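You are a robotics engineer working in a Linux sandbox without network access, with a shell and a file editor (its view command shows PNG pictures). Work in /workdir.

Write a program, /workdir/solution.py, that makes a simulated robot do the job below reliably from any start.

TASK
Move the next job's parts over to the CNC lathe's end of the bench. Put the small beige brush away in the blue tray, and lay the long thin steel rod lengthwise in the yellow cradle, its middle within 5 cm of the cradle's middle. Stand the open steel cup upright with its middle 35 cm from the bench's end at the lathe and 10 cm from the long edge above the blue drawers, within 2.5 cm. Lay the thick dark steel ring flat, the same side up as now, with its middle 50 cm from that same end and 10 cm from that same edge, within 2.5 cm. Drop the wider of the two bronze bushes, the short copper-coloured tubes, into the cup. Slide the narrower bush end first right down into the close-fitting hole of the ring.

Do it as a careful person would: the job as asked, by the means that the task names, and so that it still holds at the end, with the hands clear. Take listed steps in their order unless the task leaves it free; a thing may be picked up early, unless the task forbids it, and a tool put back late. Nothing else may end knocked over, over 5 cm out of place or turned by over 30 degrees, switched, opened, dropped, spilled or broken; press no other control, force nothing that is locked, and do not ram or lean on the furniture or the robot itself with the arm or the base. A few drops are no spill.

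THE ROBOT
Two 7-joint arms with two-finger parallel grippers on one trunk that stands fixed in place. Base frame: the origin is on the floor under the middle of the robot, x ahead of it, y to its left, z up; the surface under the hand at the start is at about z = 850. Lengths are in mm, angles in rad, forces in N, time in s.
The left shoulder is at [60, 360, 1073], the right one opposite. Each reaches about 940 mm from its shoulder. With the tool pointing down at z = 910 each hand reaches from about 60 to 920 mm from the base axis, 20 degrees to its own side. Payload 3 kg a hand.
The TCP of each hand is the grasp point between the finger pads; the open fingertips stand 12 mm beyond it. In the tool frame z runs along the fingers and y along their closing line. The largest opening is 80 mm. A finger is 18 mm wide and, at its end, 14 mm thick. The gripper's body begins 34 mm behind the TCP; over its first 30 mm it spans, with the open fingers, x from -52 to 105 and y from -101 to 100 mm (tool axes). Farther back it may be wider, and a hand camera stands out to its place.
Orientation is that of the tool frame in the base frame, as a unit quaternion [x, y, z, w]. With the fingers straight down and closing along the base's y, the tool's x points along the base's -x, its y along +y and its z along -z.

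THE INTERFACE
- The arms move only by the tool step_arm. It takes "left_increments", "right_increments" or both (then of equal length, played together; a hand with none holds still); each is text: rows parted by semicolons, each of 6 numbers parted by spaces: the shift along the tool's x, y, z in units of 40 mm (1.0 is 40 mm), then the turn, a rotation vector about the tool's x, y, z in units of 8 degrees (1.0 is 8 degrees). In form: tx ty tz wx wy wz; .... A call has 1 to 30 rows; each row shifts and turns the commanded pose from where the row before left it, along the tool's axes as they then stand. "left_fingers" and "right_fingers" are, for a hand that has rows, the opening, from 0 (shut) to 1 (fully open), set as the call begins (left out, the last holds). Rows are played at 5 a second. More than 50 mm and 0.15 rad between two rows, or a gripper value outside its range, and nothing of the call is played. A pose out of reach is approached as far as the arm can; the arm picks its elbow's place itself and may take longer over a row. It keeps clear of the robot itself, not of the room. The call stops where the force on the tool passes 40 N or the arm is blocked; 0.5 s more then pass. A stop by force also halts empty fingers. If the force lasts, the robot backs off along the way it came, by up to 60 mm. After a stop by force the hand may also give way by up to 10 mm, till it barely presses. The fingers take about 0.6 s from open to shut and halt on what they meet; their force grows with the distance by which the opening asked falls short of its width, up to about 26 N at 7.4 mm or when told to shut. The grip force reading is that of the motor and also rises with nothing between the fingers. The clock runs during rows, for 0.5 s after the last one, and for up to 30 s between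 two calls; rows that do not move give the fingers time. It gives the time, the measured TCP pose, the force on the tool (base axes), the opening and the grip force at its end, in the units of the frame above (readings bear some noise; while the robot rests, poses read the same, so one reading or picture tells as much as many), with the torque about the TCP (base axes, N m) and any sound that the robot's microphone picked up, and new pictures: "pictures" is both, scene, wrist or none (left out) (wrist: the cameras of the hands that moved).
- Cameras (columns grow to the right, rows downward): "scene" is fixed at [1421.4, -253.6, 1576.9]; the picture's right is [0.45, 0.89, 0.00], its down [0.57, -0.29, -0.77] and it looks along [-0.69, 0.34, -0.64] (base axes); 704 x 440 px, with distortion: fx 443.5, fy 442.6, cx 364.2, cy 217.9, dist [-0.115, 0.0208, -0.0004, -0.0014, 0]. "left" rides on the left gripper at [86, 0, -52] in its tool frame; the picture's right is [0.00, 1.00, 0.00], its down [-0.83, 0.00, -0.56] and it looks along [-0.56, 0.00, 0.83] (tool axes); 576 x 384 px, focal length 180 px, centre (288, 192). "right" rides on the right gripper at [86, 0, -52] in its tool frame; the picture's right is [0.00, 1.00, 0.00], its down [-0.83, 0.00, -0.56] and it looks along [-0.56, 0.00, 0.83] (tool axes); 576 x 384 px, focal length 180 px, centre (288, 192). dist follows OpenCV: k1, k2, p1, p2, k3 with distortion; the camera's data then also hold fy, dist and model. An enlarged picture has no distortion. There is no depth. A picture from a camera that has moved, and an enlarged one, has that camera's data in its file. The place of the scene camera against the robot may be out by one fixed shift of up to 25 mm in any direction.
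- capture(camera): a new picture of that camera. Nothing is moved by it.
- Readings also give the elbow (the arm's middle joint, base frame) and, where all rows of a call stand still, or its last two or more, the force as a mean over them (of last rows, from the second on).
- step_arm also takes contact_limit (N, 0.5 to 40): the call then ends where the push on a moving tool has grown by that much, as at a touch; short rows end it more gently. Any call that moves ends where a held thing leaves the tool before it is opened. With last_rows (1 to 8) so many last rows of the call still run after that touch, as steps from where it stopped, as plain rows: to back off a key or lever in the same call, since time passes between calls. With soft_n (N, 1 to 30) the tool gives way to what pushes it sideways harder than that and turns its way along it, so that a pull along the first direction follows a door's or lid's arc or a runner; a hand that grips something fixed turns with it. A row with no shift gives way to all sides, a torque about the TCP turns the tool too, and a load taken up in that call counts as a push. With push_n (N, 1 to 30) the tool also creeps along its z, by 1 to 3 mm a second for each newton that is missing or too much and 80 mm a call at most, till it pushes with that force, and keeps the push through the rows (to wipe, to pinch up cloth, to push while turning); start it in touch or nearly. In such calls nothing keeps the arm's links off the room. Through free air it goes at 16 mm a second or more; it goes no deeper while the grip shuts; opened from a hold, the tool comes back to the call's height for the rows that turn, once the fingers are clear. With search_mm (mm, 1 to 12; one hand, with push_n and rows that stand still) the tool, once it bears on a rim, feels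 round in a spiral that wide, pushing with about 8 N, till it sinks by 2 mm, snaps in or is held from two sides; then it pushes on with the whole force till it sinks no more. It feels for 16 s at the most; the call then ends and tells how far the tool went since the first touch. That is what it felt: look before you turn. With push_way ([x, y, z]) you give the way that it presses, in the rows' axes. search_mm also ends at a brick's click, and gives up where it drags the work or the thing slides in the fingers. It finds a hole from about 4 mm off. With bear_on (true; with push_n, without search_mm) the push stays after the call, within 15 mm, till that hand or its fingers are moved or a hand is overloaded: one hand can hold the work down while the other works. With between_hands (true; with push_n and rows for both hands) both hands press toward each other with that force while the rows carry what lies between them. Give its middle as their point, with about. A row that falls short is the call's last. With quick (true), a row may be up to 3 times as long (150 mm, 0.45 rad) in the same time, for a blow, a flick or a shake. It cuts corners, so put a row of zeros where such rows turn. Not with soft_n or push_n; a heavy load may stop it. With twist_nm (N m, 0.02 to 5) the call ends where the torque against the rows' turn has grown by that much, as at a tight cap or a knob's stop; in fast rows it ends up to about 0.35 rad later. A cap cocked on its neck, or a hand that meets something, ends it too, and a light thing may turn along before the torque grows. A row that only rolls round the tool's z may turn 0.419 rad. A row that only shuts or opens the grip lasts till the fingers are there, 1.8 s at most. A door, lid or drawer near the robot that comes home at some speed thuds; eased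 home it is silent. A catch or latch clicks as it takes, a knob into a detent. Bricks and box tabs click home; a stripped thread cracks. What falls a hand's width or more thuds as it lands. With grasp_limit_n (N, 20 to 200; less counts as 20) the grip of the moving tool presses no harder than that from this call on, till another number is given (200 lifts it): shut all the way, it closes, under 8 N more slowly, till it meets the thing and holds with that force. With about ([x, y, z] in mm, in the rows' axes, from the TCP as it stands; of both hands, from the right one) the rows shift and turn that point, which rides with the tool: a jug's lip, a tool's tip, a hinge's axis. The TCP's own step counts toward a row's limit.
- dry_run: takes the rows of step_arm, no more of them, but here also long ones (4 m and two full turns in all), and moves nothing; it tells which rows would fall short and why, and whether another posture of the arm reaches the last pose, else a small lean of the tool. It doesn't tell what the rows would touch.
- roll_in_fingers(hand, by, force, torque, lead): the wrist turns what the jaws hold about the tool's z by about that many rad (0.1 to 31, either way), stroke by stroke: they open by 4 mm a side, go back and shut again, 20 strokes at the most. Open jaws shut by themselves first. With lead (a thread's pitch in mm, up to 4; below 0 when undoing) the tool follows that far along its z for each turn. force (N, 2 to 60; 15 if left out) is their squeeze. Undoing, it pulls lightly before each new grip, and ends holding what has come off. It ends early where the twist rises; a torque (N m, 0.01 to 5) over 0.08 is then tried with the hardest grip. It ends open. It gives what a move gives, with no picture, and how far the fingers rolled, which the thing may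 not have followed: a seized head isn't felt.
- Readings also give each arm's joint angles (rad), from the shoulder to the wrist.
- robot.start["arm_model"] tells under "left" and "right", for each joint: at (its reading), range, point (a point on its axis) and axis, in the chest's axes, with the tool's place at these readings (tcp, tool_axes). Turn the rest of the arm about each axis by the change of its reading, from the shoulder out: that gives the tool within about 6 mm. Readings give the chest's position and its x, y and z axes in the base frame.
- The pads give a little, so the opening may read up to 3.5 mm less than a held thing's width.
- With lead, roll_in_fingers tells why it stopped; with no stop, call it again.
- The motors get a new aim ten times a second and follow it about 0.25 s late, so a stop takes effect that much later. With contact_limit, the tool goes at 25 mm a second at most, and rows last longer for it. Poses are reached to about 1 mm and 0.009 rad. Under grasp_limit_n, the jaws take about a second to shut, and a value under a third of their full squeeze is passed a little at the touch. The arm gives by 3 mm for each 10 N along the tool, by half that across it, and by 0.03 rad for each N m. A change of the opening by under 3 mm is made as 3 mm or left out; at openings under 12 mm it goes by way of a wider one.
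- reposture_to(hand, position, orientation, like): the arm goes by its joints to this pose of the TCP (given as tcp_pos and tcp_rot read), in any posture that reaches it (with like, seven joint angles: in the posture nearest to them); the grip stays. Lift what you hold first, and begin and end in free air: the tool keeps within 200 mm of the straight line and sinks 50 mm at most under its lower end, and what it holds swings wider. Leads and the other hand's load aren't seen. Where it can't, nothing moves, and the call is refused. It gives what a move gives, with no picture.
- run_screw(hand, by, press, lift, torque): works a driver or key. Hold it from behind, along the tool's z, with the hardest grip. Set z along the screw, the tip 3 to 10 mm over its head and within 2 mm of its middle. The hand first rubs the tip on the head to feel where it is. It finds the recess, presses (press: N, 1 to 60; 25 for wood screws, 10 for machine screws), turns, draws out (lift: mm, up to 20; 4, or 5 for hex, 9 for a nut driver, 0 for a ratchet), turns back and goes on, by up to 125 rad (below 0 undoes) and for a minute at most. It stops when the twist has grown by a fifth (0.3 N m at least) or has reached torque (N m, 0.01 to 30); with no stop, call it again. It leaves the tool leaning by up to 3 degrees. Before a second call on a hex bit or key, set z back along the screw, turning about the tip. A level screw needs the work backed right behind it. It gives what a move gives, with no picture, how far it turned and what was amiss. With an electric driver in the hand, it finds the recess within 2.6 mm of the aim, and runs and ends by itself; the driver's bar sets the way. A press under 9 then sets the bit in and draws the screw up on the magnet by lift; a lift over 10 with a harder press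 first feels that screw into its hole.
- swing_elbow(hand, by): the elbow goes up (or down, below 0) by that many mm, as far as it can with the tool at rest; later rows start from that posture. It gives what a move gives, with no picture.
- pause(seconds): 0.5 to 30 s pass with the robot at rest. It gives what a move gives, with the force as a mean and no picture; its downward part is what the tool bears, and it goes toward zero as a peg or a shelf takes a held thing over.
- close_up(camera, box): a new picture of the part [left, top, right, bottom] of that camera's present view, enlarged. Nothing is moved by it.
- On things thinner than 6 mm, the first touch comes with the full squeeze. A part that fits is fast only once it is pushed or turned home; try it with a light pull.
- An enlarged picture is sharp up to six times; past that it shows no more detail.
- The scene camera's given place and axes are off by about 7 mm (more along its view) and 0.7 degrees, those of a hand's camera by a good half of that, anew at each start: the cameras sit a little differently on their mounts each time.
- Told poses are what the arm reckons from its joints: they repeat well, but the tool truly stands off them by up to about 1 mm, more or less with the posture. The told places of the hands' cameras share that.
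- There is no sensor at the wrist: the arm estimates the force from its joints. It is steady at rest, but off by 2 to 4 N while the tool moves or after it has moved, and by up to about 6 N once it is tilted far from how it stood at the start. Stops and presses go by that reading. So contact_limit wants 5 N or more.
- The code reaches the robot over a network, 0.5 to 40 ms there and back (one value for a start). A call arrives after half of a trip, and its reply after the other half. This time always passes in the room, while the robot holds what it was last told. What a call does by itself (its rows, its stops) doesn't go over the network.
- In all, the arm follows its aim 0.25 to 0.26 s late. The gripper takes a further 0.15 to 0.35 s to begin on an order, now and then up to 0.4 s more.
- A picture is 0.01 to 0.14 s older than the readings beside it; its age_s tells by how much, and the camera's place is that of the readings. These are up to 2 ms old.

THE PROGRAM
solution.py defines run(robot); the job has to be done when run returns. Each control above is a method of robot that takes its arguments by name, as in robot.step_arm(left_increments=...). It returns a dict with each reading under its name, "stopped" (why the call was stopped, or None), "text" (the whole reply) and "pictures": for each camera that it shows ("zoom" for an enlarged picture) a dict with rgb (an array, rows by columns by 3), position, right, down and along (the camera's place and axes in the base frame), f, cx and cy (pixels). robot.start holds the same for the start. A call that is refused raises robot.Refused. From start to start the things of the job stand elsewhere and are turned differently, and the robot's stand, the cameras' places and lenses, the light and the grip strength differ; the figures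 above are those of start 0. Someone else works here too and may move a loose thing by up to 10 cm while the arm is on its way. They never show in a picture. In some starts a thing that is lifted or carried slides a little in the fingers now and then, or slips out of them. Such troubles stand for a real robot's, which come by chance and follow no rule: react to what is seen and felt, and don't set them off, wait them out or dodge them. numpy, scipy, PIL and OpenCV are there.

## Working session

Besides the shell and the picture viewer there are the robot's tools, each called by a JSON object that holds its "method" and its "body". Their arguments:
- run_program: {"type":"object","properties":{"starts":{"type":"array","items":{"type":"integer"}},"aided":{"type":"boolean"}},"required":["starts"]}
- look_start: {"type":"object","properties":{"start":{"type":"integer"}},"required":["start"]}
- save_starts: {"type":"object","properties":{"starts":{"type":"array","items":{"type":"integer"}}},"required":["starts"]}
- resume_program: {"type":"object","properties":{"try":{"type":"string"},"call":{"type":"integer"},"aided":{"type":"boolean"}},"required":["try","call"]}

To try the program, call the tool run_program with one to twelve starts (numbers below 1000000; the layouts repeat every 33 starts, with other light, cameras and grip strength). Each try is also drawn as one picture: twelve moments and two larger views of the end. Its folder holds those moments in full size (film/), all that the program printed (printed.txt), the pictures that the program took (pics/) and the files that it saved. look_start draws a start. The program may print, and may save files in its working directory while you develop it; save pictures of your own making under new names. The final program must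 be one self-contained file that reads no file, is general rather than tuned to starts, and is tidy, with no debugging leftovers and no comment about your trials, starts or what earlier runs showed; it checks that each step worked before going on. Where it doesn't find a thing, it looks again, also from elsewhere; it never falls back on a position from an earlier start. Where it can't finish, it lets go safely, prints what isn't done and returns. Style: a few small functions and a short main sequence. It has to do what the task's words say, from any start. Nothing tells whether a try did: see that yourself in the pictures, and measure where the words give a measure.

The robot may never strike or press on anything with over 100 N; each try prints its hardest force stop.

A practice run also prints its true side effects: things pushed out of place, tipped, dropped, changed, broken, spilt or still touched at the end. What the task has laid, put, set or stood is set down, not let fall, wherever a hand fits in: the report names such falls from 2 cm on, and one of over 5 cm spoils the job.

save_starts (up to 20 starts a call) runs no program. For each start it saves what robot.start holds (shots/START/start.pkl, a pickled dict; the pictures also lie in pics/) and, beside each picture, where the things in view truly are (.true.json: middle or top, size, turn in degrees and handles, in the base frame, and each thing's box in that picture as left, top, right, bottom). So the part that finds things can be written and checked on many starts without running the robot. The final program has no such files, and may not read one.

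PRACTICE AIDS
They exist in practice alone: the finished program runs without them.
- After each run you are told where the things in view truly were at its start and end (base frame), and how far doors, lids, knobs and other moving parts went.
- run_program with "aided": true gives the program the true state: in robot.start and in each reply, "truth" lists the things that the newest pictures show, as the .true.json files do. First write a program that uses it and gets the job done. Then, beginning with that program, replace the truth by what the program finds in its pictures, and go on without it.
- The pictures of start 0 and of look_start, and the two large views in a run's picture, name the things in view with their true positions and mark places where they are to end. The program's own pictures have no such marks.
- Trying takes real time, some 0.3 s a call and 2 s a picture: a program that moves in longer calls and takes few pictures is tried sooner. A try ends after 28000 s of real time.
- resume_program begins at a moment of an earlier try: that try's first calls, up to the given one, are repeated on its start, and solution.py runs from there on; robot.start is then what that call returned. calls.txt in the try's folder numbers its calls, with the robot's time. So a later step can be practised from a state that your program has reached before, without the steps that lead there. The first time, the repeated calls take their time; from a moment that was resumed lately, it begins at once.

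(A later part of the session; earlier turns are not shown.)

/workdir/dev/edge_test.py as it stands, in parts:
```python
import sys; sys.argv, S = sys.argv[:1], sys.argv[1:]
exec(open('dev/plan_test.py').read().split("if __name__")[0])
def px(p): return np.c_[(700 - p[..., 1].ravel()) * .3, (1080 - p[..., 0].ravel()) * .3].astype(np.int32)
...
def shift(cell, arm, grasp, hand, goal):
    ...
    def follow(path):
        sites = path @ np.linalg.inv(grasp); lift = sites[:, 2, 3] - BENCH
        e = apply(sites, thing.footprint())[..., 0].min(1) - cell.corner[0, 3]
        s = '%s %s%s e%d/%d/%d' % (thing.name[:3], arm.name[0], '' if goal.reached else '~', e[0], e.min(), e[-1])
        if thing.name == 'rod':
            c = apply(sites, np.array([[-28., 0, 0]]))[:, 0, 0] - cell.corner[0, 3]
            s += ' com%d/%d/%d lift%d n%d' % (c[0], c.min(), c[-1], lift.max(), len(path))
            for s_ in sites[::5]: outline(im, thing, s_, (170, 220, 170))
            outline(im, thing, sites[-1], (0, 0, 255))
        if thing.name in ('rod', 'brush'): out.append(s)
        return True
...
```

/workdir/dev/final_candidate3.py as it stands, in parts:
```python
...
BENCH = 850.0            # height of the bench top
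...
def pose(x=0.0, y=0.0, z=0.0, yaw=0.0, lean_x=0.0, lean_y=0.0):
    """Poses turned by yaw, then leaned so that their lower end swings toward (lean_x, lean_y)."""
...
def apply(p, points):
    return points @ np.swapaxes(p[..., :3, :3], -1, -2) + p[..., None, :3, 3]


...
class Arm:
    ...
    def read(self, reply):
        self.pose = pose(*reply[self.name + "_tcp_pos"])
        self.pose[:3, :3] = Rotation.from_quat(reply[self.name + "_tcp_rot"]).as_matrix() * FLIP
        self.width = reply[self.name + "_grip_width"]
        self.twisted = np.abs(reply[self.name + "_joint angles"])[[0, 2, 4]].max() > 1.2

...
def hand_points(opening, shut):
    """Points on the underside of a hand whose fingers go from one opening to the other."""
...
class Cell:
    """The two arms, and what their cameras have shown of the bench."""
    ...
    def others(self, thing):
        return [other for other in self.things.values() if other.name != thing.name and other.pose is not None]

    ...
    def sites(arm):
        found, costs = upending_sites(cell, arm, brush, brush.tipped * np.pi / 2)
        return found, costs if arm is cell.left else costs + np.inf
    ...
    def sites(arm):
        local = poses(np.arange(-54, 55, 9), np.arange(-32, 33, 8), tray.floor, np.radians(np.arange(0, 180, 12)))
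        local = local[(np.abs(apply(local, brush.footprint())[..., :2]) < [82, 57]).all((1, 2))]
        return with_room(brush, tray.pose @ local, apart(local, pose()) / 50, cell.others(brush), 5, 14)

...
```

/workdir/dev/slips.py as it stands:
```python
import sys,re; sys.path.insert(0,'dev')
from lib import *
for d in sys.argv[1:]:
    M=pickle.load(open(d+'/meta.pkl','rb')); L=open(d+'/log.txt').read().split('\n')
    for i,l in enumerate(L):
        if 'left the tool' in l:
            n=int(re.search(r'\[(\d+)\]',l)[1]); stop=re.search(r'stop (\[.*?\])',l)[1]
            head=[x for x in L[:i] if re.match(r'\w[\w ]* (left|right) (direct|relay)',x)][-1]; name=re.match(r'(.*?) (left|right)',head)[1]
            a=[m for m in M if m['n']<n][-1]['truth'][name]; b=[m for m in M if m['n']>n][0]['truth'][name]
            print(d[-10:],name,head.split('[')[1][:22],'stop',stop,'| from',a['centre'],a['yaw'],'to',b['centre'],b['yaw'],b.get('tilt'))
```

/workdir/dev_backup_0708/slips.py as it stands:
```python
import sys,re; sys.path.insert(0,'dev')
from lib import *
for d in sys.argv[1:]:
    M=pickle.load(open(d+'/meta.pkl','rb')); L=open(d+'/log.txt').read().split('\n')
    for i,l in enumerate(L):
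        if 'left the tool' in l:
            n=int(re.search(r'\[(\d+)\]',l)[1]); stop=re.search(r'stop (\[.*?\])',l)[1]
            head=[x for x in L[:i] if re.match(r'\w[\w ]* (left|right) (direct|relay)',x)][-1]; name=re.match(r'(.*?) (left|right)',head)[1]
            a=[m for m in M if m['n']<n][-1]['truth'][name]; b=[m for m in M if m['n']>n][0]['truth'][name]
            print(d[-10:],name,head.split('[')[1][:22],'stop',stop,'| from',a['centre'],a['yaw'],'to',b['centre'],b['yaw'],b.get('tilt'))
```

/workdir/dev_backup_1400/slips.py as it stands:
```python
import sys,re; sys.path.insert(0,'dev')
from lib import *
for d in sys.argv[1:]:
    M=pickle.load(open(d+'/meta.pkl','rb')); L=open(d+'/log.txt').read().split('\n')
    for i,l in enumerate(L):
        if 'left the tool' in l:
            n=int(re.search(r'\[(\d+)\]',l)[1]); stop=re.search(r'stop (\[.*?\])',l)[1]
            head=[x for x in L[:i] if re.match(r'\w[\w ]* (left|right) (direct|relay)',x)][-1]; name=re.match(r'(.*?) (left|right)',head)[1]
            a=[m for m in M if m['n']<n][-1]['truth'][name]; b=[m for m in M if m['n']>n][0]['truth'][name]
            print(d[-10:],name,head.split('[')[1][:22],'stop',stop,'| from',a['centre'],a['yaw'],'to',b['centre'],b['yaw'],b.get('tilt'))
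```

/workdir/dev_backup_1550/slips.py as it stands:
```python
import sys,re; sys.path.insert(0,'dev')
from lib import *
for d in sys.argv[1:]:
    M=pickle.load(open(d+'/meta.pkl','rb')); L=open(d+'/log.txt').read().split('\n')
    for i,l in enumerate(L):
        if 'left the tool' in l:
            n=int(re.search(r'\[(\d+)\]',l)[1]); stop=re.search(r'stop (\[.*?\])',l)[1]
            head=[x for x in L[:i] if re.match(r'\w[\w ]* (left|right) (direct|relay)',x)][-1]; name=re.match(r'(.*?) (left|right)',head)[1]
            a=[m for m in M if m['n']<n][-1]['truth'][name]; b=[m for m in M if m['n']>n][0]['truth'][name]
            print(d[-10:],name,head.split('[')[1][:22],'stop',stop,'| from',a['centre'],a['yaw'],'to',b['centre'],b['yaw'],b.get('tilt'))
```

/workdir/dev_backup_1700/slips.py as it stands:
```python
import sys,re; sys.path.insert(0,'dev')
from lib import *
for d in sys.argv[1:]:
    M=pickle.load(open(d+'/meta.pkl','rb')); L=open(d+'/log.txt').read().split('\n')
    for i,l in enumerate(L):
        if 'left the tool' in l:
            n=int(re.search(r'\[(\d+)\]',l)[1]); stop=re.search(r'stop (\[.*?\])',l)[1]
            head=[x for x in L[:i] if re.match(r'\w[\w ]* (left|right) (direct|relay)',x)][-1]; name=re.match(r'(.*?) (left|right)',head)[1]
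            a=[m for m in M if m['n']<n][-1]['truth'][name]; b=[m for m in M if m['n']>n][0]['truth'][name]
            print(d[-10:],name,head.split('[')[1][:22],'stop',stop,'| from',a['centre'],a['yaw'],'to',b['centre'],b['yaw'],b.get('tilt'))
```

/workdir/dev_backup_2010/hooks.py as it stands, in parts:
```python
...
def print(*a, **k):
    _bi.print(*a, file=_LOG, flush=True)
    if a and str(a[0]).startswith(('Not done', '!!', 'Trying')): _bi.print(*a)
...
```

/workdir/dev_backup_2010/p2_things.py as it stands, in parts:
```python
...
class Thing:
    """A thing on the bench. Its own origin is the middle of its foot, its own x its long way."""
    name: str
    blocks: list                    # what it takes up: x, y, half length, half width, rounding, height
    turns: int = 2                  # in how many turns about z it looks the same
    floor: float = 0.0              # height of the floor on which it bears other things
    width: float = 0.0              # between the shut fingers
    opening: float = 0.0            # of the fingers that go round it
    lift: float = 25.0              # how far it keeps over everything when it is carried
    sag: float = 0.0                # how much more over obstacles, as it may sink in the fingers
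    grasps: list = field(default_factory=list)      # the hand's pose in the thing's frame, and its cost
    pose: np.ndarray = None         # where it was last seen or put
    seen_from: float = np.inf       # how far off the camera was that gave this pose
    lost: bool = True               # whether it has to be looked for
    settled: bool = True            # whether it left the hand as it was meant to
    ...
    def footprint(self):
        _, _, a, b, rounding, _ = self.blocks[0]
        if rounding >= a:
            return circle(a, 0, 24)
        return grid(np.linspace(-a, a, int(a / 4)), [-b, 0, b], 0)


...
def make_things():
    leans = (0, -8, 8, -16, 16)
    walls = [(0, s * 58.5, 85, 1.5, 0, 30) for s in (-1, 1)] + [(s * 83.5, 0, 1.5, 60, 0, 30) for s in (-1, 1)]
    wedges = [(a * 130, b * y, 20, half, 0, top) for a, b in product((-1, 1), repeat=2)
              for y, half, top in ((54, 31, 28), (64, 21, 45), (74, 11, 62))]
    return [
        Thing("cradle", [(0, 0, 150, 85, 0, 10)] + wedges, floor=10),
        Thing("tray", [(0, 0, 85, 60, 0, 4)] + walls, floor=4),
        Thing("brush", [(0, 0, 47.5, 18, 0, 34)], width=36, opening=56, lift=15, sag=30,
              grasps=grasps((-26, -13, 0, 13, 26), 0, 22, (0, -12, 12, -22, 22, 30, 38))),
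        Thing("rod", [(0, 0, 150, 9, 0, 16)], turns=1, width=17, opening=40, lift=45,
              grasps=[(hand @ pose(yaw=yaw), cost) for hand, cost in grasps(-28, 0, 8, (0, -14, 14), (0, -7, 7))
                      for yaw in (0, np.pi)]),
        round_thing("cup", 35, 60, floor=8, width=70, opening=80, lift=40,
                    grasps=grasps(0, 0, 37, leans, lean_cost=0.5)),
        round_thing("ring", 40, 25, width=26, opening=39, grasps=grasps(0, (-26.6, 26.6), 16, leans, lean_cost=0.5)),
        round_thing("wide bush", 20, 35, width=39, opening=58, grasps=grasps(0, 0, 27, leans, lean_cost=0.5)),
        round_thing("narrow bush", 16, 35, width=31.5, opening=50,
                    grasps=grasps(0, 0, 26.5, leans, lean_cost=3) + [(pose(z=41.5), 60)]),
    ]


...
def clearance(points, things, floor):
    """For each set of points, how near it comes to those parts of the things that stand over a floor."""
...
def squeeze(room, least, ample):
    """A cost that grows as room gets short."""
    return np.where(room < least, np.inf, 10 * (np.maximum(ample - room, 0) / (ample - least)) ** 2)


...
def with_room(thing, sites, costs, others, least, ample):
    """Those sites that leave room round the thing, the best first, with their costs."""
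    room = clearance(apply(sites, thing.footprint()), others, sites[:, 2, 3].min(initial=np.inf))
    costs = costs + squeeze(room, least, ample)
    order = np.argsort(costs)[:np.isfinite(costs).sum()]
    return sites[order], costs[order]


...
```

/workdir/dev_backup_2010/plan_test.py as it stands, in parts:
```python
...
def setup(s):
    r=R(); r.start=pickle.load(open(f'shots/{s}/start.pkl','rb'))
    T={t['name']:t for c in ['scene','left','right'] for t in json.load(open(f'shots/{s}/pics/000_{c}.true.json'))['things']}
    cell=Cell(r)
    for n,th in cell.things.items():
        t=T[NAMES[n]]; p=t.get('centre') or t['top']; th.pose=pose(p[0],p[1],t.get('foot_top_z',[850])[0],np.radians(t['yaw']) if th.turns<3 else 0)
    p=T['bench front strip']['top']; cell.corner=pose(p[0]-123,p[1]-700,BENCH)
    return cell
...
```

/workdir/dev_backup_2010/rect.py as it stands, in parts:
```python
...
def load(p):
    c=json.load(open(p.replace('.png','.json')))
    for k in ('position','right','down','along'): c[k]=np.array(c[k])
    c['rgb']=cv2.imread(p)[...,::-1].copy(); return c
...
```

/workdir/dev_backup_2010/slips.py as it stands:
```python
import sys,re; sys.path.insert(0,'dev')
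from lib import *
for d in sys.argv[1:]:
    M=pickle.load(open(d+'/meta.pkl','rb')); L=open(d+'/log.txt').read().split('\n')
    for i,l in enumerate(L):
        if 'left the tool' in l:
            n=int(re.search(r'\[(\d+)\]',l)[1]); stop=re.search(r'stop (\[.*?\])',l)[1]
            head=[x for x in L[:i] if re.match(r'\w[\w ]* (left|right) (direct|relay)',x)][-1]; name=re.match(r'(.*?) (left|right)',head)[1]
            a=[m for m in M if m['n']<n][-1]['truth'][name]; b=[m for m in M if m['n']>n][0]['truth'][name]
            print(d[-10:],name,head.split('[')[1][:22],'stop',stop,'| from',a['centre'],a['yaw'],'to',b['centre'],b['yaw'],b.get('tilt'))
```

View /tmp/a.png

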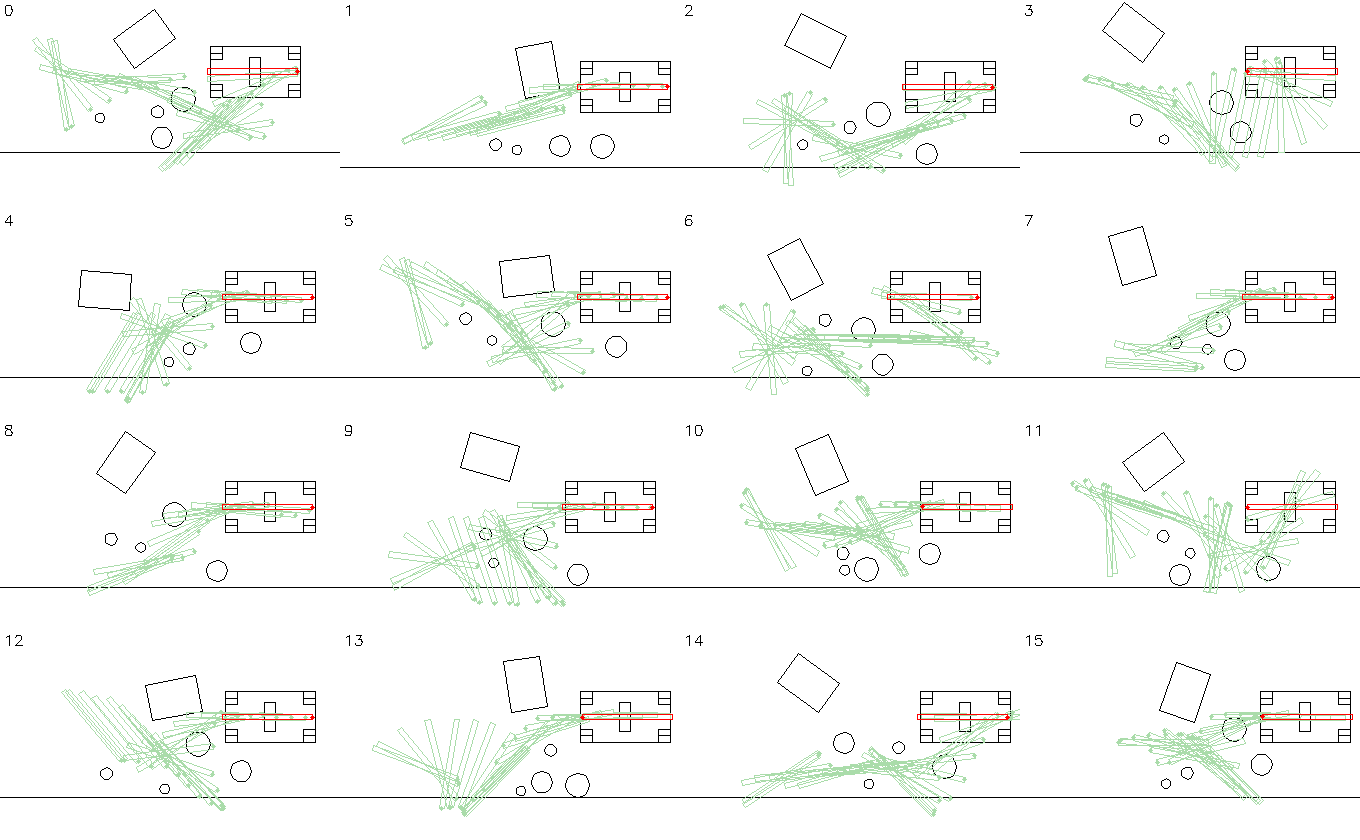

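```bash
cd /workdir; for d in runs/*; do if [ -f $d/meta.pkl ] && [ -f $d/log.txt ] && grep -q 'left the tool' $d/log.txt; then python3 dev/slips.py $d 2>/dev/null; fi; done | cut -c1-220
```

```text
005_start0 rod 768.27 494.1  864.     stop [768.9, 494.0, 938.1] | from [796.0, 498.0, 858.0] 8.0 to [798.0, 490.0, 858.0] 11.0 60
005_start3 rod 790.82 365.39 864.     stop [748.0, 51.1, 928.6] | from [840.0, -208.0, 868.0] -90.0 to [840.0, -208.0, 868.0] -90.0 0
09_start73 brush  762.79 -115.49  887.7 stop [763.3, -114.5, 951.3] | from [790.0, -126.0, 877.0] -21.0 to [787.0, -127.0, 877.0] -16.0 0
09_start73 ring 687.02  17.38 869.5    stop [688.1, 17.9, 945.5] | from [700.0, 40.0, 862.0] -90.0 to [659.0, -27.0, 862.0] -61.0 0
12_start67 cup 593.16 -35.72 890.5    stop [593.3, -34.9, 948.5] | from [593.0, -34.0, 880.0] 121.0 to [593.0, -35.0, 880.0] 121.0 0
12_start71 wide bush 630.35  -0.06 880.5    stop [632.0, 0.2, 954.3] | from [630.0, 0.0, 867.0] 114.0 to [630.0, -3.0, 867.0] 102.0 0
12_start75 brush  784.83 -192.42  888.5 stop [723.7, -115.2, 953.9] | from [790.0, -200.0, 877.0] 0.0 to [747.0, -144.0, 877.0] 9.0 0
12_start75 brush 547.25  86.52 877.76   stop [677.9, 120.8, 953.4] | from [573.0, 100.0, 867.0] 29.0 to [692.0, 129.0, 867.0] -177.0 0
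12_start75 rod 681.91 394.98 864.     stop [683.3, 394.3, 924.2] | from [670.0, 420.0, 858.0] 117.0 to [669.0, 421.0, 858.0] 117.0 0
12_start76 brush 681.47   9.56 878.03   stop [804.5, 121.0, 953.7] | from [671.0, 0.0, 867.0] 44.0 to [725.0, 104.0, 867.0] 95.0 180
12_start76 rod 715.55  32.88 864.     stop [789.6, -227.0, 907.9] | from [790.0, -261.0, 957.0] -90.0 to [791.0, -256.0, 868.0] -90.0 0
12_start76 ring 559.69  89.75 869.5    stop [561.1, 91.6, 940.6] | from [583.0, 78.0, 862.0] 98.0 to [574.0, 80.0, 862.0] 101.0 0
18_start78 brush  789.77 -198.59  888.5 stop [758.7, -161.5, 943.1] | from [790.0, -200.0, 877.0] 0.0 to [776.0, -181.0, 877.0] -9.0 0
18_start78 brush  775.77 -180.59  888.5 stop [776.1, -180.4, 908.3] | from [776.0, -181.0, 877.0] -9.0 to [775.0, -182.0, 877.0] -8.0 0
18_start78 brush  775.57 -182.03  888.5 stop [672.2, -60.2, 957.6] | from [775.0, -182.0, 877.0] -8.0 to [675.0, -78.0, 895.0] 7.0 71
18_start78 rod 740.85 375.38 864.     stop [739.8, 374.6, 908.9] | from [761.0, 392.0, 858.0] 40.0 to [761.0, 393.0, 858.0] 40.0 0
18_start80 cup 593.44 -39.69 890.5    stop [618.7, -290.2, 936.2] | from [593.0, -39.0, 880.0] 165.0 to [616.0, -286.0, 880.0] 138.0 0
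18_start83 brush 568.36 141.5  878.42   stop [566.8, 143.5, 913.3] | from [569.0, 141.0, 867.0] 135.0 to [568.0, 141.0, 867.0] 136.0 0
18_start85 brush  836.69 -198.83  888.4 stop [795.9, -125.9, 958.7] | from [840.0, -200.0, 877.0] 0.0 to [805.0, -140.0, 877.0] 9.0 0
9_start100 rod 650.43 420.81 864.     stop [647.6, 405.9, 927.0] | from [634.0, 446.0, 957.0] 120.0 to [634.0, 442.0, 858.0] 120.0 0
19_start75 brush  785.69 -192.95  888.5 stop [590.1, 63.0, 903.4] | from [790.0, -200.0, 877.0] 0.0 to [595.0, 48.0, 867.0] 94.0 0
19_start75 rod 583.49  58.96 864.     stop [582.4, 59.4, 945.0] | from [569.0, 83.0, 858.0] 120.0 to [580.0, 90.0, 858.0] 122.0 60
19_start75 cup 564.74 -92.38 890.5    stop [564.6, -92.4, 930.9] | from [565.0, -93.0, 880.0] 168.0 to [564.0, -93.0, 880.0] 167.0 0
19_start75 narrow bush 651.79  19.96 880.     stop [651.3, 19.6, 904.8] | from [652.0, 20.0, 867.0] 42.0 to [652.0, 20.0, 867.0] 42.0 0
19_start75 narrow bush 651.79  19.96 880.     stop [651.5, 19.9, 905.9] | from [652.0, 20.0, 867.0] 42.0 to [652.0, 20.0, 867.0] 42.0 0
19_start75 narrow bush 651.48  19.67 880.     stop [621.3, 0.1, 904.6] | from [652.0, 20.0, 867.0] 42.0 to [639.0, 8.0, 867.0] 33.0 0
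19_start75 narrow bush 652.05  20.42 880.     stop [651.6, 20.0, 904.6] | from [606.0, -55.0, 928.0] 0.0 to [651.0, 18.0, 867.0] 40.0 0
19_start75 narrow bush 651.94  19.01 880.     stop [595.4, -22.9, 926.2] | from [653.0, 19.0, 867.0] 41.0 to [611.0, -5.0, 867.0] 12.0 0
19_start75 narrow bush 610.63  -4.8  880.     stop [597.6, -7.9, 909.3] | from [611.0, -5.0, 867.0] 12.0 to [609.0, -5.0, 867.0] 4.0 0
19_start75 narrow bush 650.47  20.27 880.     stop [650.0, 20.3, 904.9] | from [651.0, 20.0, 867.0] 20.0 to [650.0, 18.0, 867.0] 15.0 0
19_start76 rod 740.49 422.6  864.     stop [740.8, 422.3, 906.3] | from [714.0, 410.0, 858.0] -153.0 to [715.0, 409.0, 858.0] -153.0 0
19_start76 rod 742.34 421.68 864.     stop [742.3, 421.8, 937.0] | from [715.0, 409.0, 858.0] -153.0 to [716.0, 408.0, 858.0] -153.0 0
19_start76 ring 560.17  90.54 869.5    stop [560.3, 90.9, 928.4] | from [583.0, 78.0, 862.0] 98.0 to [569.0, 82.0, 862.0] 97.0 0
19_start76 wide bush 634.61 153.62 880.5    stop [635.1, 44.8, 905.9] | from [635.0, 156.0, 867.0] 5.0 to [638.0, 73.0, 867.0] -25.0 0
19_start76 narrow bush 579.22 149.45 880.     stop [618.2, -38.6, 905.6] | from [579.0, 151.0, 867.0] 0.0 to [619.0, -10.0, 867.0] -26.0 0
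19_start76 narrow bush 619.77 -10.62 880.     stop [619.5, -11.1, 904.9] | from [619.0, -10.0, 867.0] -26.0 to [619.0, -9.0, 867.0] -30.0 0
19_start78 cup  608.81 -103.49  890.5 stop [609.9, -103.6, 931.1] | from [609.0, -104.0, 880.0] -171.0 to [609.0, -104.0, 880.0] -170.0 0
19_start99 brush  823.48 -144.41  888.4 stop [651.5, -73.3, 904.9] | from [840.0, -150.0, 877.0] 0.0 to [689.0, -83.0, 867.0] 5.0 0
19_start99 ring 736.72  68.22 869.5    stop [736.1, 66.8, 896.2] | from [750.0, 90.0, 862.0] -90.0 to [750.0, 89.0, 862.0] -89.0 0
2_start104 brush 598.29  53.11 878.25   stop [662.3, 103.4, 904.3] | from [611.0, 61.0, 867.0] 30.0 to [667.0, 99.0, 867.0] -5.0 0
2_start104 brush 653.26 100.71 878.25   stop [707.7, 108.2, 903.0] | from [667.0, 99.0, 867.0] -5.0 to [704.0, 99.0, 867.0] -31.0 0
2_start104 narrow bush 645.3  193.5  880.     stop [635.8, 183.1, 905.6] | from [645.0, 194.0, 867.0] 168.0 to [643.0, 192.0, 867.0] 164.0 0
2_start107 ring 760.    93.43 869.5    stop [610.0, -27.3, 895.0] | from [765.0, 119.0, 862.0] -108.0 to [640.0, 16.0, 862.0] -116.0 0
3_start113 cup 702.9  149.77 890.36   stop [603.2, -71.3, 940.3] | from [703.0, 153.0, 880.0] 176.0 to [590.0, -67.0, 880.0] 89.0 0
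3_start114 rod 706.07 249.64 864.     stop [635.4, 69.8, 910.9] | from [706.0, 220.0, 956.0] -90.0 to [627.0, 61.0, 858.0] -133.0 0
3_start114 rod 647.44  81.53 864.     stop [787.2, -222.8, 938.9] | from [627.0, 61.0, 957.0] -133.0 to [787.0, -246.0, 868.0] -91.0 0
3_start115 brush  787.96 -249.91  888.5 stop [610.1, 72.2, 901.5] | from [790.0, -250.0, 877.0] 0.0 to [620.0, 55.0, 867.0] 35.0 0
3_start115 cup 573.62 -62.59 890.5    stop [614.4, -252.4, 930.8] | from [576.0, -65.0, 880.0] -129.0 to [612.0, -228.0, 880.0] -148.0 0
3_start115 ring 751.94 120.55 869.5    stop [702.9, 71.9, 895.5] | from [745.0, 95.0, 862.0] 35.0 to [717.0, 69.0, 862.0] 37.0 0
3_start115 narrow bush 646.77 270.88 880.     stop [646.7, 97.7, 904.1] | from [646.0, 270.0, 867.0] 132.0 to [646.0, 127.0, 867.0] 101.0 0
3_start118 brush 628.19 222.15 878.25   stop [750.5, 249.6, 903.0] | from [615.0, 198.0, 867.0] 60.0 to [756.0, 239.0, 867.0] 126.0 0
4_start133 rod 694.67 336.74 864.     stop [694.6, 334.6, 910.2] | from [680.0, 359.0, 858.0] 120.0 to [679.0, 359.0, 858.0] 121.0 0
4_start133 rod 695.   334.37 864.     stop [694.6, 334.0, 961.3] | from [679.0, 359.0, 858.0] 121.0 to [680.0, 358.0, 858.0] 122.0 0
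4_start138 rod 686.58 464.38 864.     stop [687.8, 462.6, 913.5] | from [673.0, 438.0, 858.0] -123.0 to [672.0, 438.0, 858.0] -122.0 0
4_start148 cup 573.68 -61.2  890.5    stop [617.1, -260.7, 930.9] | from [576.0, -65.0, 880.0] -129.0 to [618.0, -249.0, 880.0] -154.0 0
4_start148 wide bush 757.99 274.53 880.5    stop [697.1, 183.0, 904.9] | from [757.0, 274.0, 867.0] -42.0 to [698.0, 202.0, 867.0] -72.0 0
4_start148 narrow bush  605.45 -158.86  891.  stop [610.7, -53.7, 915.8] | from [603.0, -162.0, 867.0] 97.0 to [605.0, -69.0, 867.0] 100.0 0
4_start148 narrow bush 605.46 -67.36 880.     stop [605.4, -66.4, 914.3] | from [605.0, -69.0, 867.0] 100.0 to [604.0, -69.0, 867.0] 97.0 0
5_start165 brush  837.19 -151.28  888.4 stop [807.2, -131.5, 913.3] | from [840.0, -150.0, 877.0] 0.0 to [831.0, -155.0, 877.0] 0.0 0
5_start165 brush  828.55 -154.63  888.4 stop [828.1, -155.8, 913.8] | from [831.0, -155.0, 877.0] 0.0 to [832.0, -154.0, 877.0] 5.0 0
5_start165 brush  829.83 -154.52  888.4 stop [651.1, -40.4, 904.1] | from [832.0, -154.0, 877.0] 5.0 to [658.0, -58.0, 867.0] 26.0 0
5_start170 cup  625.29 -220.75  890.5 stop [622.9, -271.7, 930.5] | from [625.0, -221.0, 880.0] -4.0 to [627.0, -265.0, 880.0] -18.0 0
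5_start171 rod 551.88 159.59 864.     stop [638.2, -203.1, 911.3] | from [571.0, 180.0, 957.0] 45.0 to [653.0, -166.0, 858.0] 87.0 60
5_start172 rod 553.63 238.95 864.     stop [555.3, 236.4, 948.3] | from [557.0, 264.0, 858.0] 87.0 to [558.0, 263.0, 858.0] 86.0 0
5_start172 cup 578.32 -15.19 890.5    stop [603.3, -87.6, 931.4] | from [580.0, -16.0, 880.0] 124.0 to [610.0, -77.0, 880.0] 121.0 0
7_start178 brush  788.72 -246.99  888.5 stop [680.9, -248.7, 913.8] | from [790.0, -250.0, 877.0] 0.0 to [645.0, -228.0, 867.0] 68.0 180
7_start178 rod 622.13 418.31 864.     stop [625.6, 422.4, 903.4] | from [634.0, 449.0, 858.0] 70.0 to [636.0, 448.0, 858.0] 69.0 0
7_start178 rod 627.   420.29 864.     stop [628.1, 420.1, 942.2] | from [636.0, 448.0, 858.0] 69.0 to [638.0, 448.0, 858.0] 69.0 0
7_start178 wide bush 677.9   -3.16 880.5    stop [642.1, -38.5, 905.9] | from [679.0, -2.0, 867.0] 134.0 to [653.0, -23.0, 867.0] 116.0 0
7_start178 narrow bush 542.01  96.02 880.     stop [623.5, -62.5, 920.3] | from [543.0, 97.0, 867.0] 89.0 to [626.0, -38.0, 867.0] 71.0 0
7_start179 brush 580.52 -87.76 878.25   stop [786.6, 70.5, 915.1] | from [593.0, -80.0, 867.0] 30.0 to [788.0, 63.0, 867.0] 2.0 0
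7_start179 wide bush 688.56 -29.01 880.5    stop [649.8, -89.1, 930.9] | from [688.0, -29.0, 867.0] 157.0 to [651.0, -74.0, 867.0] -179.0 0
7_start180 brush 618.69  32.47 878.42   stop [618.2, 32.3, 911.4] | from [612.0, 20.0, 867.0] 60.0 to [610.0, 31.0, 867.0] 75.0 0
7_start180 narrow bush 568.11 212.51 880.     stop [567.6, 212.5, 905.0] | from [568.0, 213.0, 867.0] -122.0 to [568.0, 213.0, 867.0] -123.0 0
7_start180 narrow bush 567.11 212.88 880.     stop [567.5, 212.3, 905.1] | from [568.0, 213.0, 867.0] -123.0 to [563.0, 212.0, 867.0] -122.0 0
7_start181 brush  790.52 -248.64  888.5 stop [786.9, -54.0, 939.5] | from [790.0, -250.0, 877.0] 0.0 to [766.0, -26.0, 868.0] 62.0 90
7_start183 brush 617.1   98.3  878.03   stop [711.6, 136.4, 919.2] | from [620.0, 99.0, 867.0] 45.0 to [673.0, 129.0, 868.0] 61.0 90
7_start183 ring 768.21  -2.3  869.36   stop [637.3, -33.6, 894.2] | from [794.0, 4.0, 862.0] 179.0 to [670.0, 1.0, 862.0] -163.0 0
7_start183 wide bush 659.44  20.13 880.5    stop [697.4, -9.8, 916.6] | from [659.0, 20.0, 867.0] -119.0 to [688.0, 0.0, 867.0] -138.0 0
2_start181 brush 616.15  85.77 869.47   stop [623.9, 93.9, 895.8] | from [598.0, 66.0, 868.0] 46.0 to [590.0, 131.0, 867.0] 10.0 180
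3_start183 brush 617.41 116.04 875.25   stop [660.4, 162.5, 906.3] | from [621.0, 131.0, 867.0] 75.0 to [657.0, 156.0, 867.0] 67.0 0
5_start200 brush  593.67 -291.55  874.7 stop [577.6, 120.9, 902.2] | from [594.0, -306.0, 867.0] -91.0 to [591.0, 91.0, 867.0] -94.0 0
5_start210 brush  594.64 -290.67  875.0 stop [785.9, -134.7, 931.6] | from [594.0, -306.0, 867.0] -91.0 to [784.0, -155.0, 877.0] -51.0 0
5_start210 brush 570.05  19.25 875.25   stop [744.6, 233.6, 898.8] | from [569.0, 20.0, 867.0] -30.0 to [724.0, 216.0, 867.0] -155.0 0
5_start210 brush 712.64 210.13 875.42   stop [732.7, 165.5, 905.9] | from [724.0, 216.0, 867.0] -155.0 to [722.0, 167.0, 867.0] 116.0 0
7_start178 brush  788.55 -247.06  885.5 stop [747.7, 20.9, 903.7] | from [790.0, -250.0, 877.0] 0.0 to [762.0, 6.0, 867.0] 98.0 0
7_start178 rod 621.97 418.1  864.     stop [625.5, 423.8, 909.1] | from [634.0, 449.0, 858.0] 70.0 to [635.0, 448.0, 858.0] 69.0 0
7_start181 rod 544.92 267.67 865.82   stop [546.7, 266.9, 924.5] | from [557.0, 296.0, 858.0] 70.0 to [569.0, 292.0, 858.0] 71.0 60
7_start202 rod 578.58 339.82 864.     stop [578.8, 340.3, 928.6] | from [604.0, 326.0, 858.0] -31.0 to [609.0, 334.0, 858.0] -32.0 60
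7_start202 wide bush 617.51  69.25 880.5    stop [617.9, 69.7, 905.1] | from [617.0, 69.0, 867.0] -134.0 to [615.0, 70.0, 867.0] -138.0 0
7_start205 brush 714.64 155.71 875.25   stop [714.4, 154.3, 921.1] | from [691.0, 141.0, 867.0] 30.0 to [687.0, 139.0, 867.0] 29.0 0
7_start205 wide bush 638.13 180.41 880.47   stop [679.1, 138.5, 905.9] | from [638.0, 180.0, 867.0] -31.0 to [661.0, 155.0, 867.0] -45.0 0
8_start208 ring 561.15  91.83 869.5    stop [592.1, -48.0, 895.2] | from [583.0, 78.0, 862.0] 98.0 to [603.0, -42.0, 862.0] 72.0 0
8_start211 brush  779.88 -256.88  885.5 stop [634.3, 136.9, 901.1] | from [647.0, 140.0, 882.0] 15.0 to [657.0, 144.0, 867.0] 15.0 0
8_start216 wide bush 679.96  20.   880.5    stop [680.6, 20.3, 905.4] | from [680.0, 20.0, 867.0] -119.0 to [682.0, 18.0, 867.0] -126.0 0
8_start216 narrow bush 612.84 352.05 880.     stop [673.6, 186.0, 904.0] | from [613.0, 352.0, 867.0] 162.0 to [674.0, 214.0, 867.0] 147.0 0
40_start22 brush  774.26 -148.73  885.5 stop [576.2, -146.4, 903.8] | from [790.0, -150.0, 877.0] 0.0 to [575.0, -145.0, 867.0] 93.0 0
40_start22 ring 611.84  61.49 869.5    stop [592.7, 11.9, 894.6] | from [625.0, 38.0, 862.0] -155.0 to [608.0, 15.0, 862.0] -155.0 0
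40_start26 brush  761.67 -148.32  884.7 stop [910.7, 278.5, 950.1] | from [790.0, -150.0, 877.0] 0.0 to [905.0, 262.0, 867.0] -39.0 0
40_start26 cup 673.38  72.23 890.5    stop [674.0, 72.9, 942.8] | from [673.0, 72.0, 880.0] -174.0 to [675.0, 72.0, 880.0] -178.0 0
5_start238 rod 557.6  237.9  864.     stop [574.3, 232.0, 922.1] | from [557.0, 263.0, 957.0] 87.0 to [567.0, 263.0, 858.0] 85.0 0
7_start243 rod  794.85 -113.8   875.8 stop [794.1, -114.3, 917.6] | from [794.0, -84.0, 868.0] 90.0 to [794.0, -84.0, 868.0] 90.0 0
7_start244 rod 552.69 201.85 864.     stop [551.7, 202.3, 963.2] | from [572.0, 182.0, 858.0] -45.0 to [572.0, 182.0, 858.0] -44.0 0
7_start245 brush 568.73 -19.5  875.25   stop [745.8, 41.5, 911.8] | from [570.0, -19.0, 867.0] 30.0 to [736.0, 40.0, 867.0] -11.0 0
7_start246 brush  790.65 -247.76  885.5 stop [787.8, -229.6, 910.8] | from [790.0, -250.0, 877.0] 0.0 to [787.0, -231.0, 877.0] 43.0 0
```

```bash
cd /workdir; cp -r dev dev_backup_2050; grep -n "def free_sites" -A 12 dev/p2_things.py; python3 - <<'EOF'
import re
p='dev/plan_test.py'; s=open(p).read()
s=s.replace("""    cell=Cell(r)
""","""    if 'yellow cradle' not in T:
        t=dict(T['yellow cradle seat']); t['top']=t['top'][:2]+[850]; T['yellow cradle']=t
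    cell=Cell(r)
""")
open(p,'w').write(s)
p='dev/edge_test.py'; s=open(p).read()
s=s.replace("""        if thing.name == 'rod':
            c =""","""        if not goal.reached: s += ' room%d/%d' % (clearance(apply(sites[-1:] @ pose(z=-lift[-1]), thing.footprint()), cell.others(thing), BENCH)[0], clearance(apply(land[None], hand_points(thing.opening, thing.width)), cell.others(thing), BENCH)[0])
        if thing.name == 'rod':
            c =""")
open(p,'w').write(s)
EOF
python3 -c "
import json
for c in ['scene']:
  for t in json.load(open(f'shots/0/pics/000_{c}.true.json'))['things']:
    if 'cradle' in t['name']: print(t)"
cat > dev/et.sh <<'EOF'
cd /workdir; export OMP_NUM_THREADS=1 OPENBLAS_NUM_THREADS=1
python3 dev/edge_test.py /tmp/a.png $(seq 0 15) > /tmp/a.txt 2>&1 & python3 dev/edge_test.py /tmp/b.png $(seq 16 32) > /tmp/b.txt 2>&1; wait; cat /tmp/a.txt /tmp/b.txt
EOF
bash dev/et.sh | tee /tmp/before.txt
```

```text
193:def free_sites(cell, thing):
194-    """Places on the bare bench between the arms."""
195-    yaws = 0 if thing.turns > 2 else np.radians(np.arange(0, 360 // thing.turns, 15))
196-    sites = poses(cell.corner[0, 3] + np.arange(50, 280, 20), np.arange(-200, 201, 20), BENCH, yaws)
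197-    sites = sites[np.min([apart(sites, cell.corner @ place) for place in PLACES.values()], axis=0) > 110]
198-    costs = (sites[:, 1, 3] / 150) ** 2 + ((sites[:, 0, 3] - cell.corner[0, 3] - 120) / 100) ** 2
199-    far = np.max([np.linalg.norm(sites[:, :2, 3] - arm.shoulder[:2], axis=1) for arm in cell.arms], axis=0)
200-    sites, costs = with_room(thing, sites, costs + squeeze(820 - far, 0, 60), cell.others(thing), 8, 45)
201-    return sites[:250], costs[:250]
202-
203-
204-def aside(cell, thing):
205-    return Goal(thing, lambda arm: free_sites(cell, thing))
{'name': 'yellow cradle seat', 'top': [840.0, -150.0, 877.0], 'size': [430.0, 200.0], 'yaw': -90.0}
{'name': 'yellow cradle', 'centre': [840.0, -150.0, 881.0], 'size': [300.0, 170.0, 62.0], 'yaw': -90.0, 'tilt': 0, 'foot_top_z': [850.0, 912.0], 'box': [194, 250, 361, 379]}
0 bru r~ e220/0/0 room34/15 | bru l e0/0/315 | rod l~ e74/-62/-62 room20/18 com196/69/69 lift107 n103 | rod r e-62/-62/260 com69/69/269 lift114 n47 
1 bru r e220/217/256 | rod l~ e75/75/102 room21/18 com172/145/157 lift72 n38 | rod r e102/102/259 com157/157/268 lift88 n52 
2 bru r~ e220/20/20 room42/34 | bru l e20/20/367 | rod l~ e-61/-61/-32 room42/18 com116/54/64 lift77 n68 | rod r e-32/-32/258 com64/64/267 lift107 n54 
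3 bru r~ e220/10/10 room53/25 | bru l e10/10/334 | rod l~ e173/-62/-62 room49/23 com218/69/69 lift61 n46 | rod r e-62/-62/260 com69/69/269 lift115 n67 
4 bru r~ e220/-2/0 room40/18 | bru l e0/0/258 | rod l~ e-51/-84/-84 room29/23 com57/25/25 lift75 n25 | rod r e-84/-84/258 com25/25/267 lift90 n79 
5 bru r~ e220/39/39 room46/22 | bru l e39/39/285 | rod l~ e97/-44/-44 room45/23 com218/65/65 lift77 n68 | rod r e-44/-44/258 com65/65/268 lift88 n74 
6 bru l e220/97/316 | rod l~ e61/-62/-62 room45/23 com166/30/30 lift67 n57 | rod r e-62/-62/258 com30/30/268 lift90 n103 
7 bru r~ e220/119/119 room23/14 | bru l e119/119/349 | rod r e18/18/258 com33/33/268 lift90 n72 
8 bru r~ e220/77/131 room41/17 | bru l e132/125/355 | rod r e-26/-26/258 com48/48/267 lift90 n72 
9 bru r~ e220/3/3 room43/28 | bru l e3/3/382 | rod l~ e-10/-62/-62 room29/30 com83/30/30 lift80 n58 | rod r e-62/-62/258 com30/30/268 lift90 n76 
10 bru r~ e220/103/103 room52/23 | bru l e103/103/351 | rod l~ e54/35/35 room55/26 com216/185/194 lift50 n55 | rod r e35/35/258 com194/168/268 lift91 n64 
11 bru r~ e220/37/39 room57/21 | bru l e39/39/358 | rod l~ e36/-17/-17 room42/26 com214/157/157 lift59 n69 | rod r e-17/-20/258 com157/122/267 lift107 n63 
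12 bru r~ e220/0/0 room42/24 | bru l e0/0/279 | rod l~ e118/-42/-42 room41/26 com217/50/50 lift50 n50 | rod r e-42/-42/258 com50/50/268 lift90 n68 
13 bru r~ e220/39/111 room41/23 | bru l e112/112/309 | rod l~ e52/-62/-62 room49/30 com102/30/30 lift45 n46 | rod r e-62/-62/258 com30/30/268 lift90 n65 
14 bru r~ e220/0/0 room46/24 | bru l e0/0/320 | rod l~ e-34/-62/-62 room45/23 com72/30/30 lift79 n63 | rod r e-62/-62/258 com30/30/268 lift102 n61 
15 bru r~ e220/50/50 room44/22 | bru l e50/50/285 | rod l~ e174/-22/-22 room43/23 com183/109/109 lift68 n37 | rod r e-22/-22/258 com109/109/268 lift88 n73 
16 bru r~ e220/23/23 room43/20 | bru l e23/23/372 | rod r e-24/-24/258 com25/25/268 lift88 n88 
17 bru r~ e220/37/111 room32/19 | bru l e112/23/290 | rod l~ e-38/-62/-62 room43/26 com73/30/30 lift49 n42 | rod r e-62/-62/258 com30/30/268 lift90 n79 
18 bru r~ e220/3/3 room50/44 | bru l e3/3/295 | rod l~ e146/-24/-24 room50/20 com160/85/85 lift55 n32 | rod r e-24/-24/260 com85/85/269 lift116 n52 
19 bru r~ e220/41/122 room32/14 | bru l e122/122/288 | rod l~ e44/-84/-84 room13/23 com164/25/25 lift105 n54 | rod r e-84/-84/260 com25/25/269 lift116 n93 
20 bru r e220/100/273 | rod l~ e174/83/87 room21/11 com183/177/183 lift98 n48 | rod r e87/-18/258 com184/63/268 lift100 n62 
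21 bru r~ e220/37/39 room60/25 | bru l e39/39/335 | rod l~ e15/-39/-39 room60/25 com192/138/138 lift76 n71 | rod r e-40/-40/258 com138/121/267 lift107 n64 
22 bru r~ e220/-22/2 room39/19 | bru l e2/2/283 | rod l~ e153/-97/-97 room52/21 com174/22/22 lift78 n54 | rod r e-97/-97/258 com22/22/268 lift105 n72 
23 bru r~ e220/3/3 room32/22 | bru l e3/3/281 | rod l~ e-53/-84/-84 room31/20 com62/25/25 lift80 n43 | rod r e-84/-84/258 com25/25/268 lift90 n72 
24 bru r~ e220/37/50 room51/23 | bru l e50/50/335 | rod l~ e20/-22/-22 room45/23 com198/109/109 lift63 n63 | rod r e-22/-22/258 com109/109/268 lift103 n66 
25 bru r~ e220/0/0 room44/17 | bru l e0/0/334 | rod l~ e203/-57/-57 room46/22 com221/62/62 lift80 n46 | rod r e-57/-57/258 com62/62/268 lift90 n71 
26 bru l e220/217/364 | rod l~ e12/-84/-84 room36/23 com135/25/25 lift74 n71 | rod r e-84/-84/258 com25/25/268 lift90 n87 
27 bru l e220/97/330 | rod l~ e-31/-97/-97 room28/13 com74/74/77 lift83 n74 | rod r e-97/-97/258 com77/77/267 lift107 n93 
28 bru r e220/100/288 | rod r e-57/-57/258 com65/62/268 lift88 n84 
29 bru r~ e220/3/3 room54/28 | bru l e3/3/333 | rod l~ e174/-64/-64 room43/23 com183/94/94 lift67 n35 | rod r e-64/-64/258 com94/94/268 lift105 n91 
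30 bru l e220/217/371 | rod l~ e161/-42/-42 room48/23 com181/50/50 lift77 n58 | rod r e-42/-42/258 com50/50/268 lift105 n68 
31 bru r~ e220/19/19 room44/41 | bru l e19/19/336 | rod r e-5/-5/258 com39/39/268 lift88 n83 
32 bru r~ e220/0/0 room60/51 | bru l e0/0/286 | rod l~ e-9/-32/-32 room50/25 com110/36/36 lift76 n91 | rod r e-32/-32/258 com36/36/268 lift90 n58 
```

```bash
cd /workdir; python3 - <<'EOF'
p='dev/p2_things.py'; s=open(p).read()
s=s.replace('''def free_sites(cell, thing):
''','''def brink(cell, thing, sites):
    """A cost for sites from which a thing that slips out of the fingers may go over the bench's long edge."""
    inside = apply(sites, np.r_[thing.footprint(), [[thing.balance, 0, 0]]])[..., 0] - cell.corner[0, 3]
    return (np.maximum(20 - inside.min(1), 0) / 30) ** 2 + (np.maximum(100 - inside[:, -1], 0) / 20) ** 2


def free_sites(cell, thing):
''')
s=s.replace('''    sites, costs = with_room(thing, sites, costs + squeeze(820 - far, 0, 60), cell.others(thing), 8, 45)
''','''    costs += squeeze(820 - far, 0, 60) + brink(cell, thing, sites)
    sites, costs = with_room(thing, sites, costs, cell.others(thing), 8, 45)
''')
s=s.replace('''    width: float = 0.0  ''','''    balance: float = 0.0            # where along its x its weight bears
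    width: float = 0.0  ''')
s=s.replace('turns=1, width=17, opening=40, lift=45,','turns=1, balance=-28, width=17, opening=40, lift=45,')
open(p,'w').write(s)
EOF
diff dev_backup_2050/p2_things.py dev/p2_things.py; bash dev/et.sh
```

```text
10a11
>     balance: float = 0.0            # where along its x its weight bears
88c89
<         Thing("rod", [(0, 0, 150, 9, 0, 16)], turns=1, width=17, opening=40, lift=45,
---
>         Thing("rod", [(0, 0, 150, 9, 0, 16)], turns=1, balance=-28, width=17, opening=40, lift=45,
192a194,199
> def brink(cell, thing, sites):
>     """A cost for sites from which a thing that slips out of the fingers may go over the bench's long edge."""
>     inside = apply(sites, np.r_[thing.footprint(), [[thing.balance, 0, 0]]])[..., 0] - cell.corner[0, 3]
>     return (np.maximum(20 - inside.min(1), 0) / 30) ** 2 + (np.maximum(100 - inside[:, -1], 0) / 20) ** 2
> 
> 
200c207,208
<     sites, costs = with_room(thing, sites, costs + squeeze(820 - far, 0, 60), cell.others(thing), 8, 45)
---
>     costs += squeeze(820 - far, 0, 60) + brink(cell, thing, sites)
>     sites, costs = with_room(thing, sites, costs, cell.others(thing), 8, 45)
0 bru r~ e220/22/23 room22/22 | bru l e23/22/315 | rod l~ e74/-62/-62 room20/18 com196/69/69 lift107 n103 | rod r e-62/-62/260 com69/69/269 lift114 n47 
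1 bru r e220/217/256 | rod l~ e75/75/102 room21/18 com172/145/157 lift72 n38 | rod r e102/102/259 com157/157/268 lift88 n52 
2 bru r~ e220/49/52 room43/21 | bru l e52/34/367 | rod l~ e-61/-61/22 room43/14 com116/54/77 lift77 n61 | rod r e22/-21/259 com77/77/268 lift90 n59 
3 bru r~ e220/43/43 room60/27 | bru l e43/43/334 | rod l~ e173/-5/-2 room35/19 com218/90/90 lift70 n52 | rod r e-2/-4/260 com90/90/269 lift118 n57 
4 bru r~ e220/-2/102 room33/16 | bru l e102/42/244 | rod l~ e-51/-51/7 room32/27 com57/57/75 lift75 n24 | rod r e7/7/258 com76/76/268 lift88 n60 
5 bru r~ e220/59/59 room54/22 | bru l e59/59/285 | rod l~ e97/17/17 room46/23 com218/110/110 lift77 n62 | rod r e17/17/258 com110/110/268 lift88 n61 
6 bru l e220/97/316 | rod l~ e61/-37/-37 room26/31 com166/82/82 lift80 n46 | rod r e-37/-43/258 com82/68/267 lift107 n100 
7 bru r~ e220/119/119 room23/14 | bru l e119/119/349 | rod r e18/18/258 com33/33/268 lift90 n72 
8 bru r~ e220/77/131 room41/17 | bru l e132/125/355 | rod r e-26/-26/258 com48/48/267 lift90 n72 
9 bru r~ e220/19/19 room32/21 | bru l e19/19/380 | rod l~ e-10/-60/2 room23/23 com83/57/57 lift93 n56 | rod r e2/-21/259 com57/57/268 lift93 n60 
10 bru r~ e220/103/103 room52/23 | bru l e103/103/351 | rod l~ e54/35/35 room55/26 com216/185/194 lift50 n55 | rod r e35/35/258 com194/168/268 lift91 n64 
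11 bru r~ e220/39/123 room56/22 | bru l e123/123/371 | rod l~ e36/-17/-17 room42/26 com214/157/157 lift59 n69 | rod r e-17/-20/258 com157/122/267 lift107 n63 
12 bru r~ e220/70/70 room40/22 | bru l e70/70/279 | rod l~ e118/62/80 room37/20 com217/90/90 lift62 n45 | rod r e81/45/259 com90/90/268 lift90 n56 
13 bru r~ e220/39/111 room41/23 | bru l e112/112/309 | rod l~ e52/42/42 room39/17 com102/92/97 lift62 n37 | rod r e42/34/259 com97/97/268 lift88 n63 
14 bru r~ e220/18/43 room36/19 | bru l e43/43/320 | rod l~ e-34/-34/-12 room37/23 com72/56/56 lift78 n61 | rod r e-12/-12/258 com56/56/268 lift100 n59 
15 bru r~ e220/50/50 room44/22 | bru l e50/50/285 | rod l~ e174/-3/7 room34/23 com183/104/104 lift71 n36 | rod r e7/0/258 com104/104/268 lift88 n71 
16 bru r~ e220/38/71 room60/21 | bru l e72/72/372 | rod r e-24/-24/258 com25/25/268 lift88 n88 
17 bru r~ e220/37/111 room32/19 | bru l e112/23/290 | rod l~ e-38/-38/102 room13/17 com73/73/142 lift80 n52 | rod r e102/102/259 com142/142/268 lift90 n55 
18 bru r~ e220/50/50 room46/21 | bru l e50/50/295 | rod l~ e146/-9/-4 room40/28 com160/99/105 lift59 n32 | rod r e-4/-4/260 com105/105/269 lift115 n50 
19 bru r~ e220/41/122 room32/14 | bru l e122/122/288 | rod l~ e44/-3/40 room15/10 com164/108/162 lift82 n86 | rod r e40/-6/258 com162/75/268 lift111 n70 
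20 bru r e220/100/273 | rod l~ e174/83/87 room21/11 com183/177/183 lift98 n48 | rod r e87/-18/258 com184/63/268 lift100 n62 
21 bru r~ e220/37/59 room60/24 | bru l e59/59/335 | rod l~ e15/-4/-4 room55/26 com192/154/154 lift76 n66 | rod r e-4/-4/258 com154/121/268 lift90 n66 
22 bru r~ e220/-22/19 room33/18 | bru l e19/19/283 | rod l~ e153/-70/-64 room39/23 com174/94/94 lift72 n77 | rod r e-64/-64/258 com94/94/268 lift100 n72 
23 bru r~ e220/22/22 room34/24 | bru l e22/22/281 | rod l~ e-53/-53/2 room19/19 com62/57/57 lift93 n52 | rod r e2/2/259 com57/57/268 lift93 n67 
24 bru r~ e220/37/63 room50/26 | bru l e63/63/335 | rod l~ e20/4/17 room45/23 com198/110/110 lift71 n58 | rod r e17/17/258 com110/110/268 lift90 n61 
25 bru r~ e220/72/82 room33/19 | bru l e82/81/328 | rod l~ e203/35/42 room42/18 com221/157/162 lift80 n39 | rod r e42/-2/258 com162/112/267 lift89 n76 
26 bru l e220/217/364 | rod l~ e12/12/17 room33/23 com135/135/149 lift66 n51 | rod r e17/-32/258 com149/62/268 lift102 n75 
27 bru l e220/97/330 | rod l~ e-31/-31/42 room12/19 com74/74/82 lift80 n65 | rod r e42/42/259 com82/82/268 lift104 n67 
28 bru r e220/100/288 | rod r e-57/-57/258 com65/62/268 lift88 n84 
29 bru l e220/217/340 | rod l~ e174/62/62 room30/38 com183/102/102 lift81 n31 | rod r e62/-1/259 com102/83/268 lift96 n61 
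30 bru l e220/217/371 | rod l~ e161/-14/-12 room34/22 com181/84/84 lift77 n73 | rod r e-12/-23/258 com84/84/268 lift107 n55 
31 bru r~ e220/37/59 room44/21 | bru l e59/59/336 | rod r e-5/-5/258 com39/39/268 lift88 n83 
32 bru r~ e220/37/50 room37/22 | bru l e50/20/289 | rod l~ e-9/-9/22 room32/19 com110/62/62 lift75 n91 | rod r e22/10/259 com62/62/268 lift90 n58 
```

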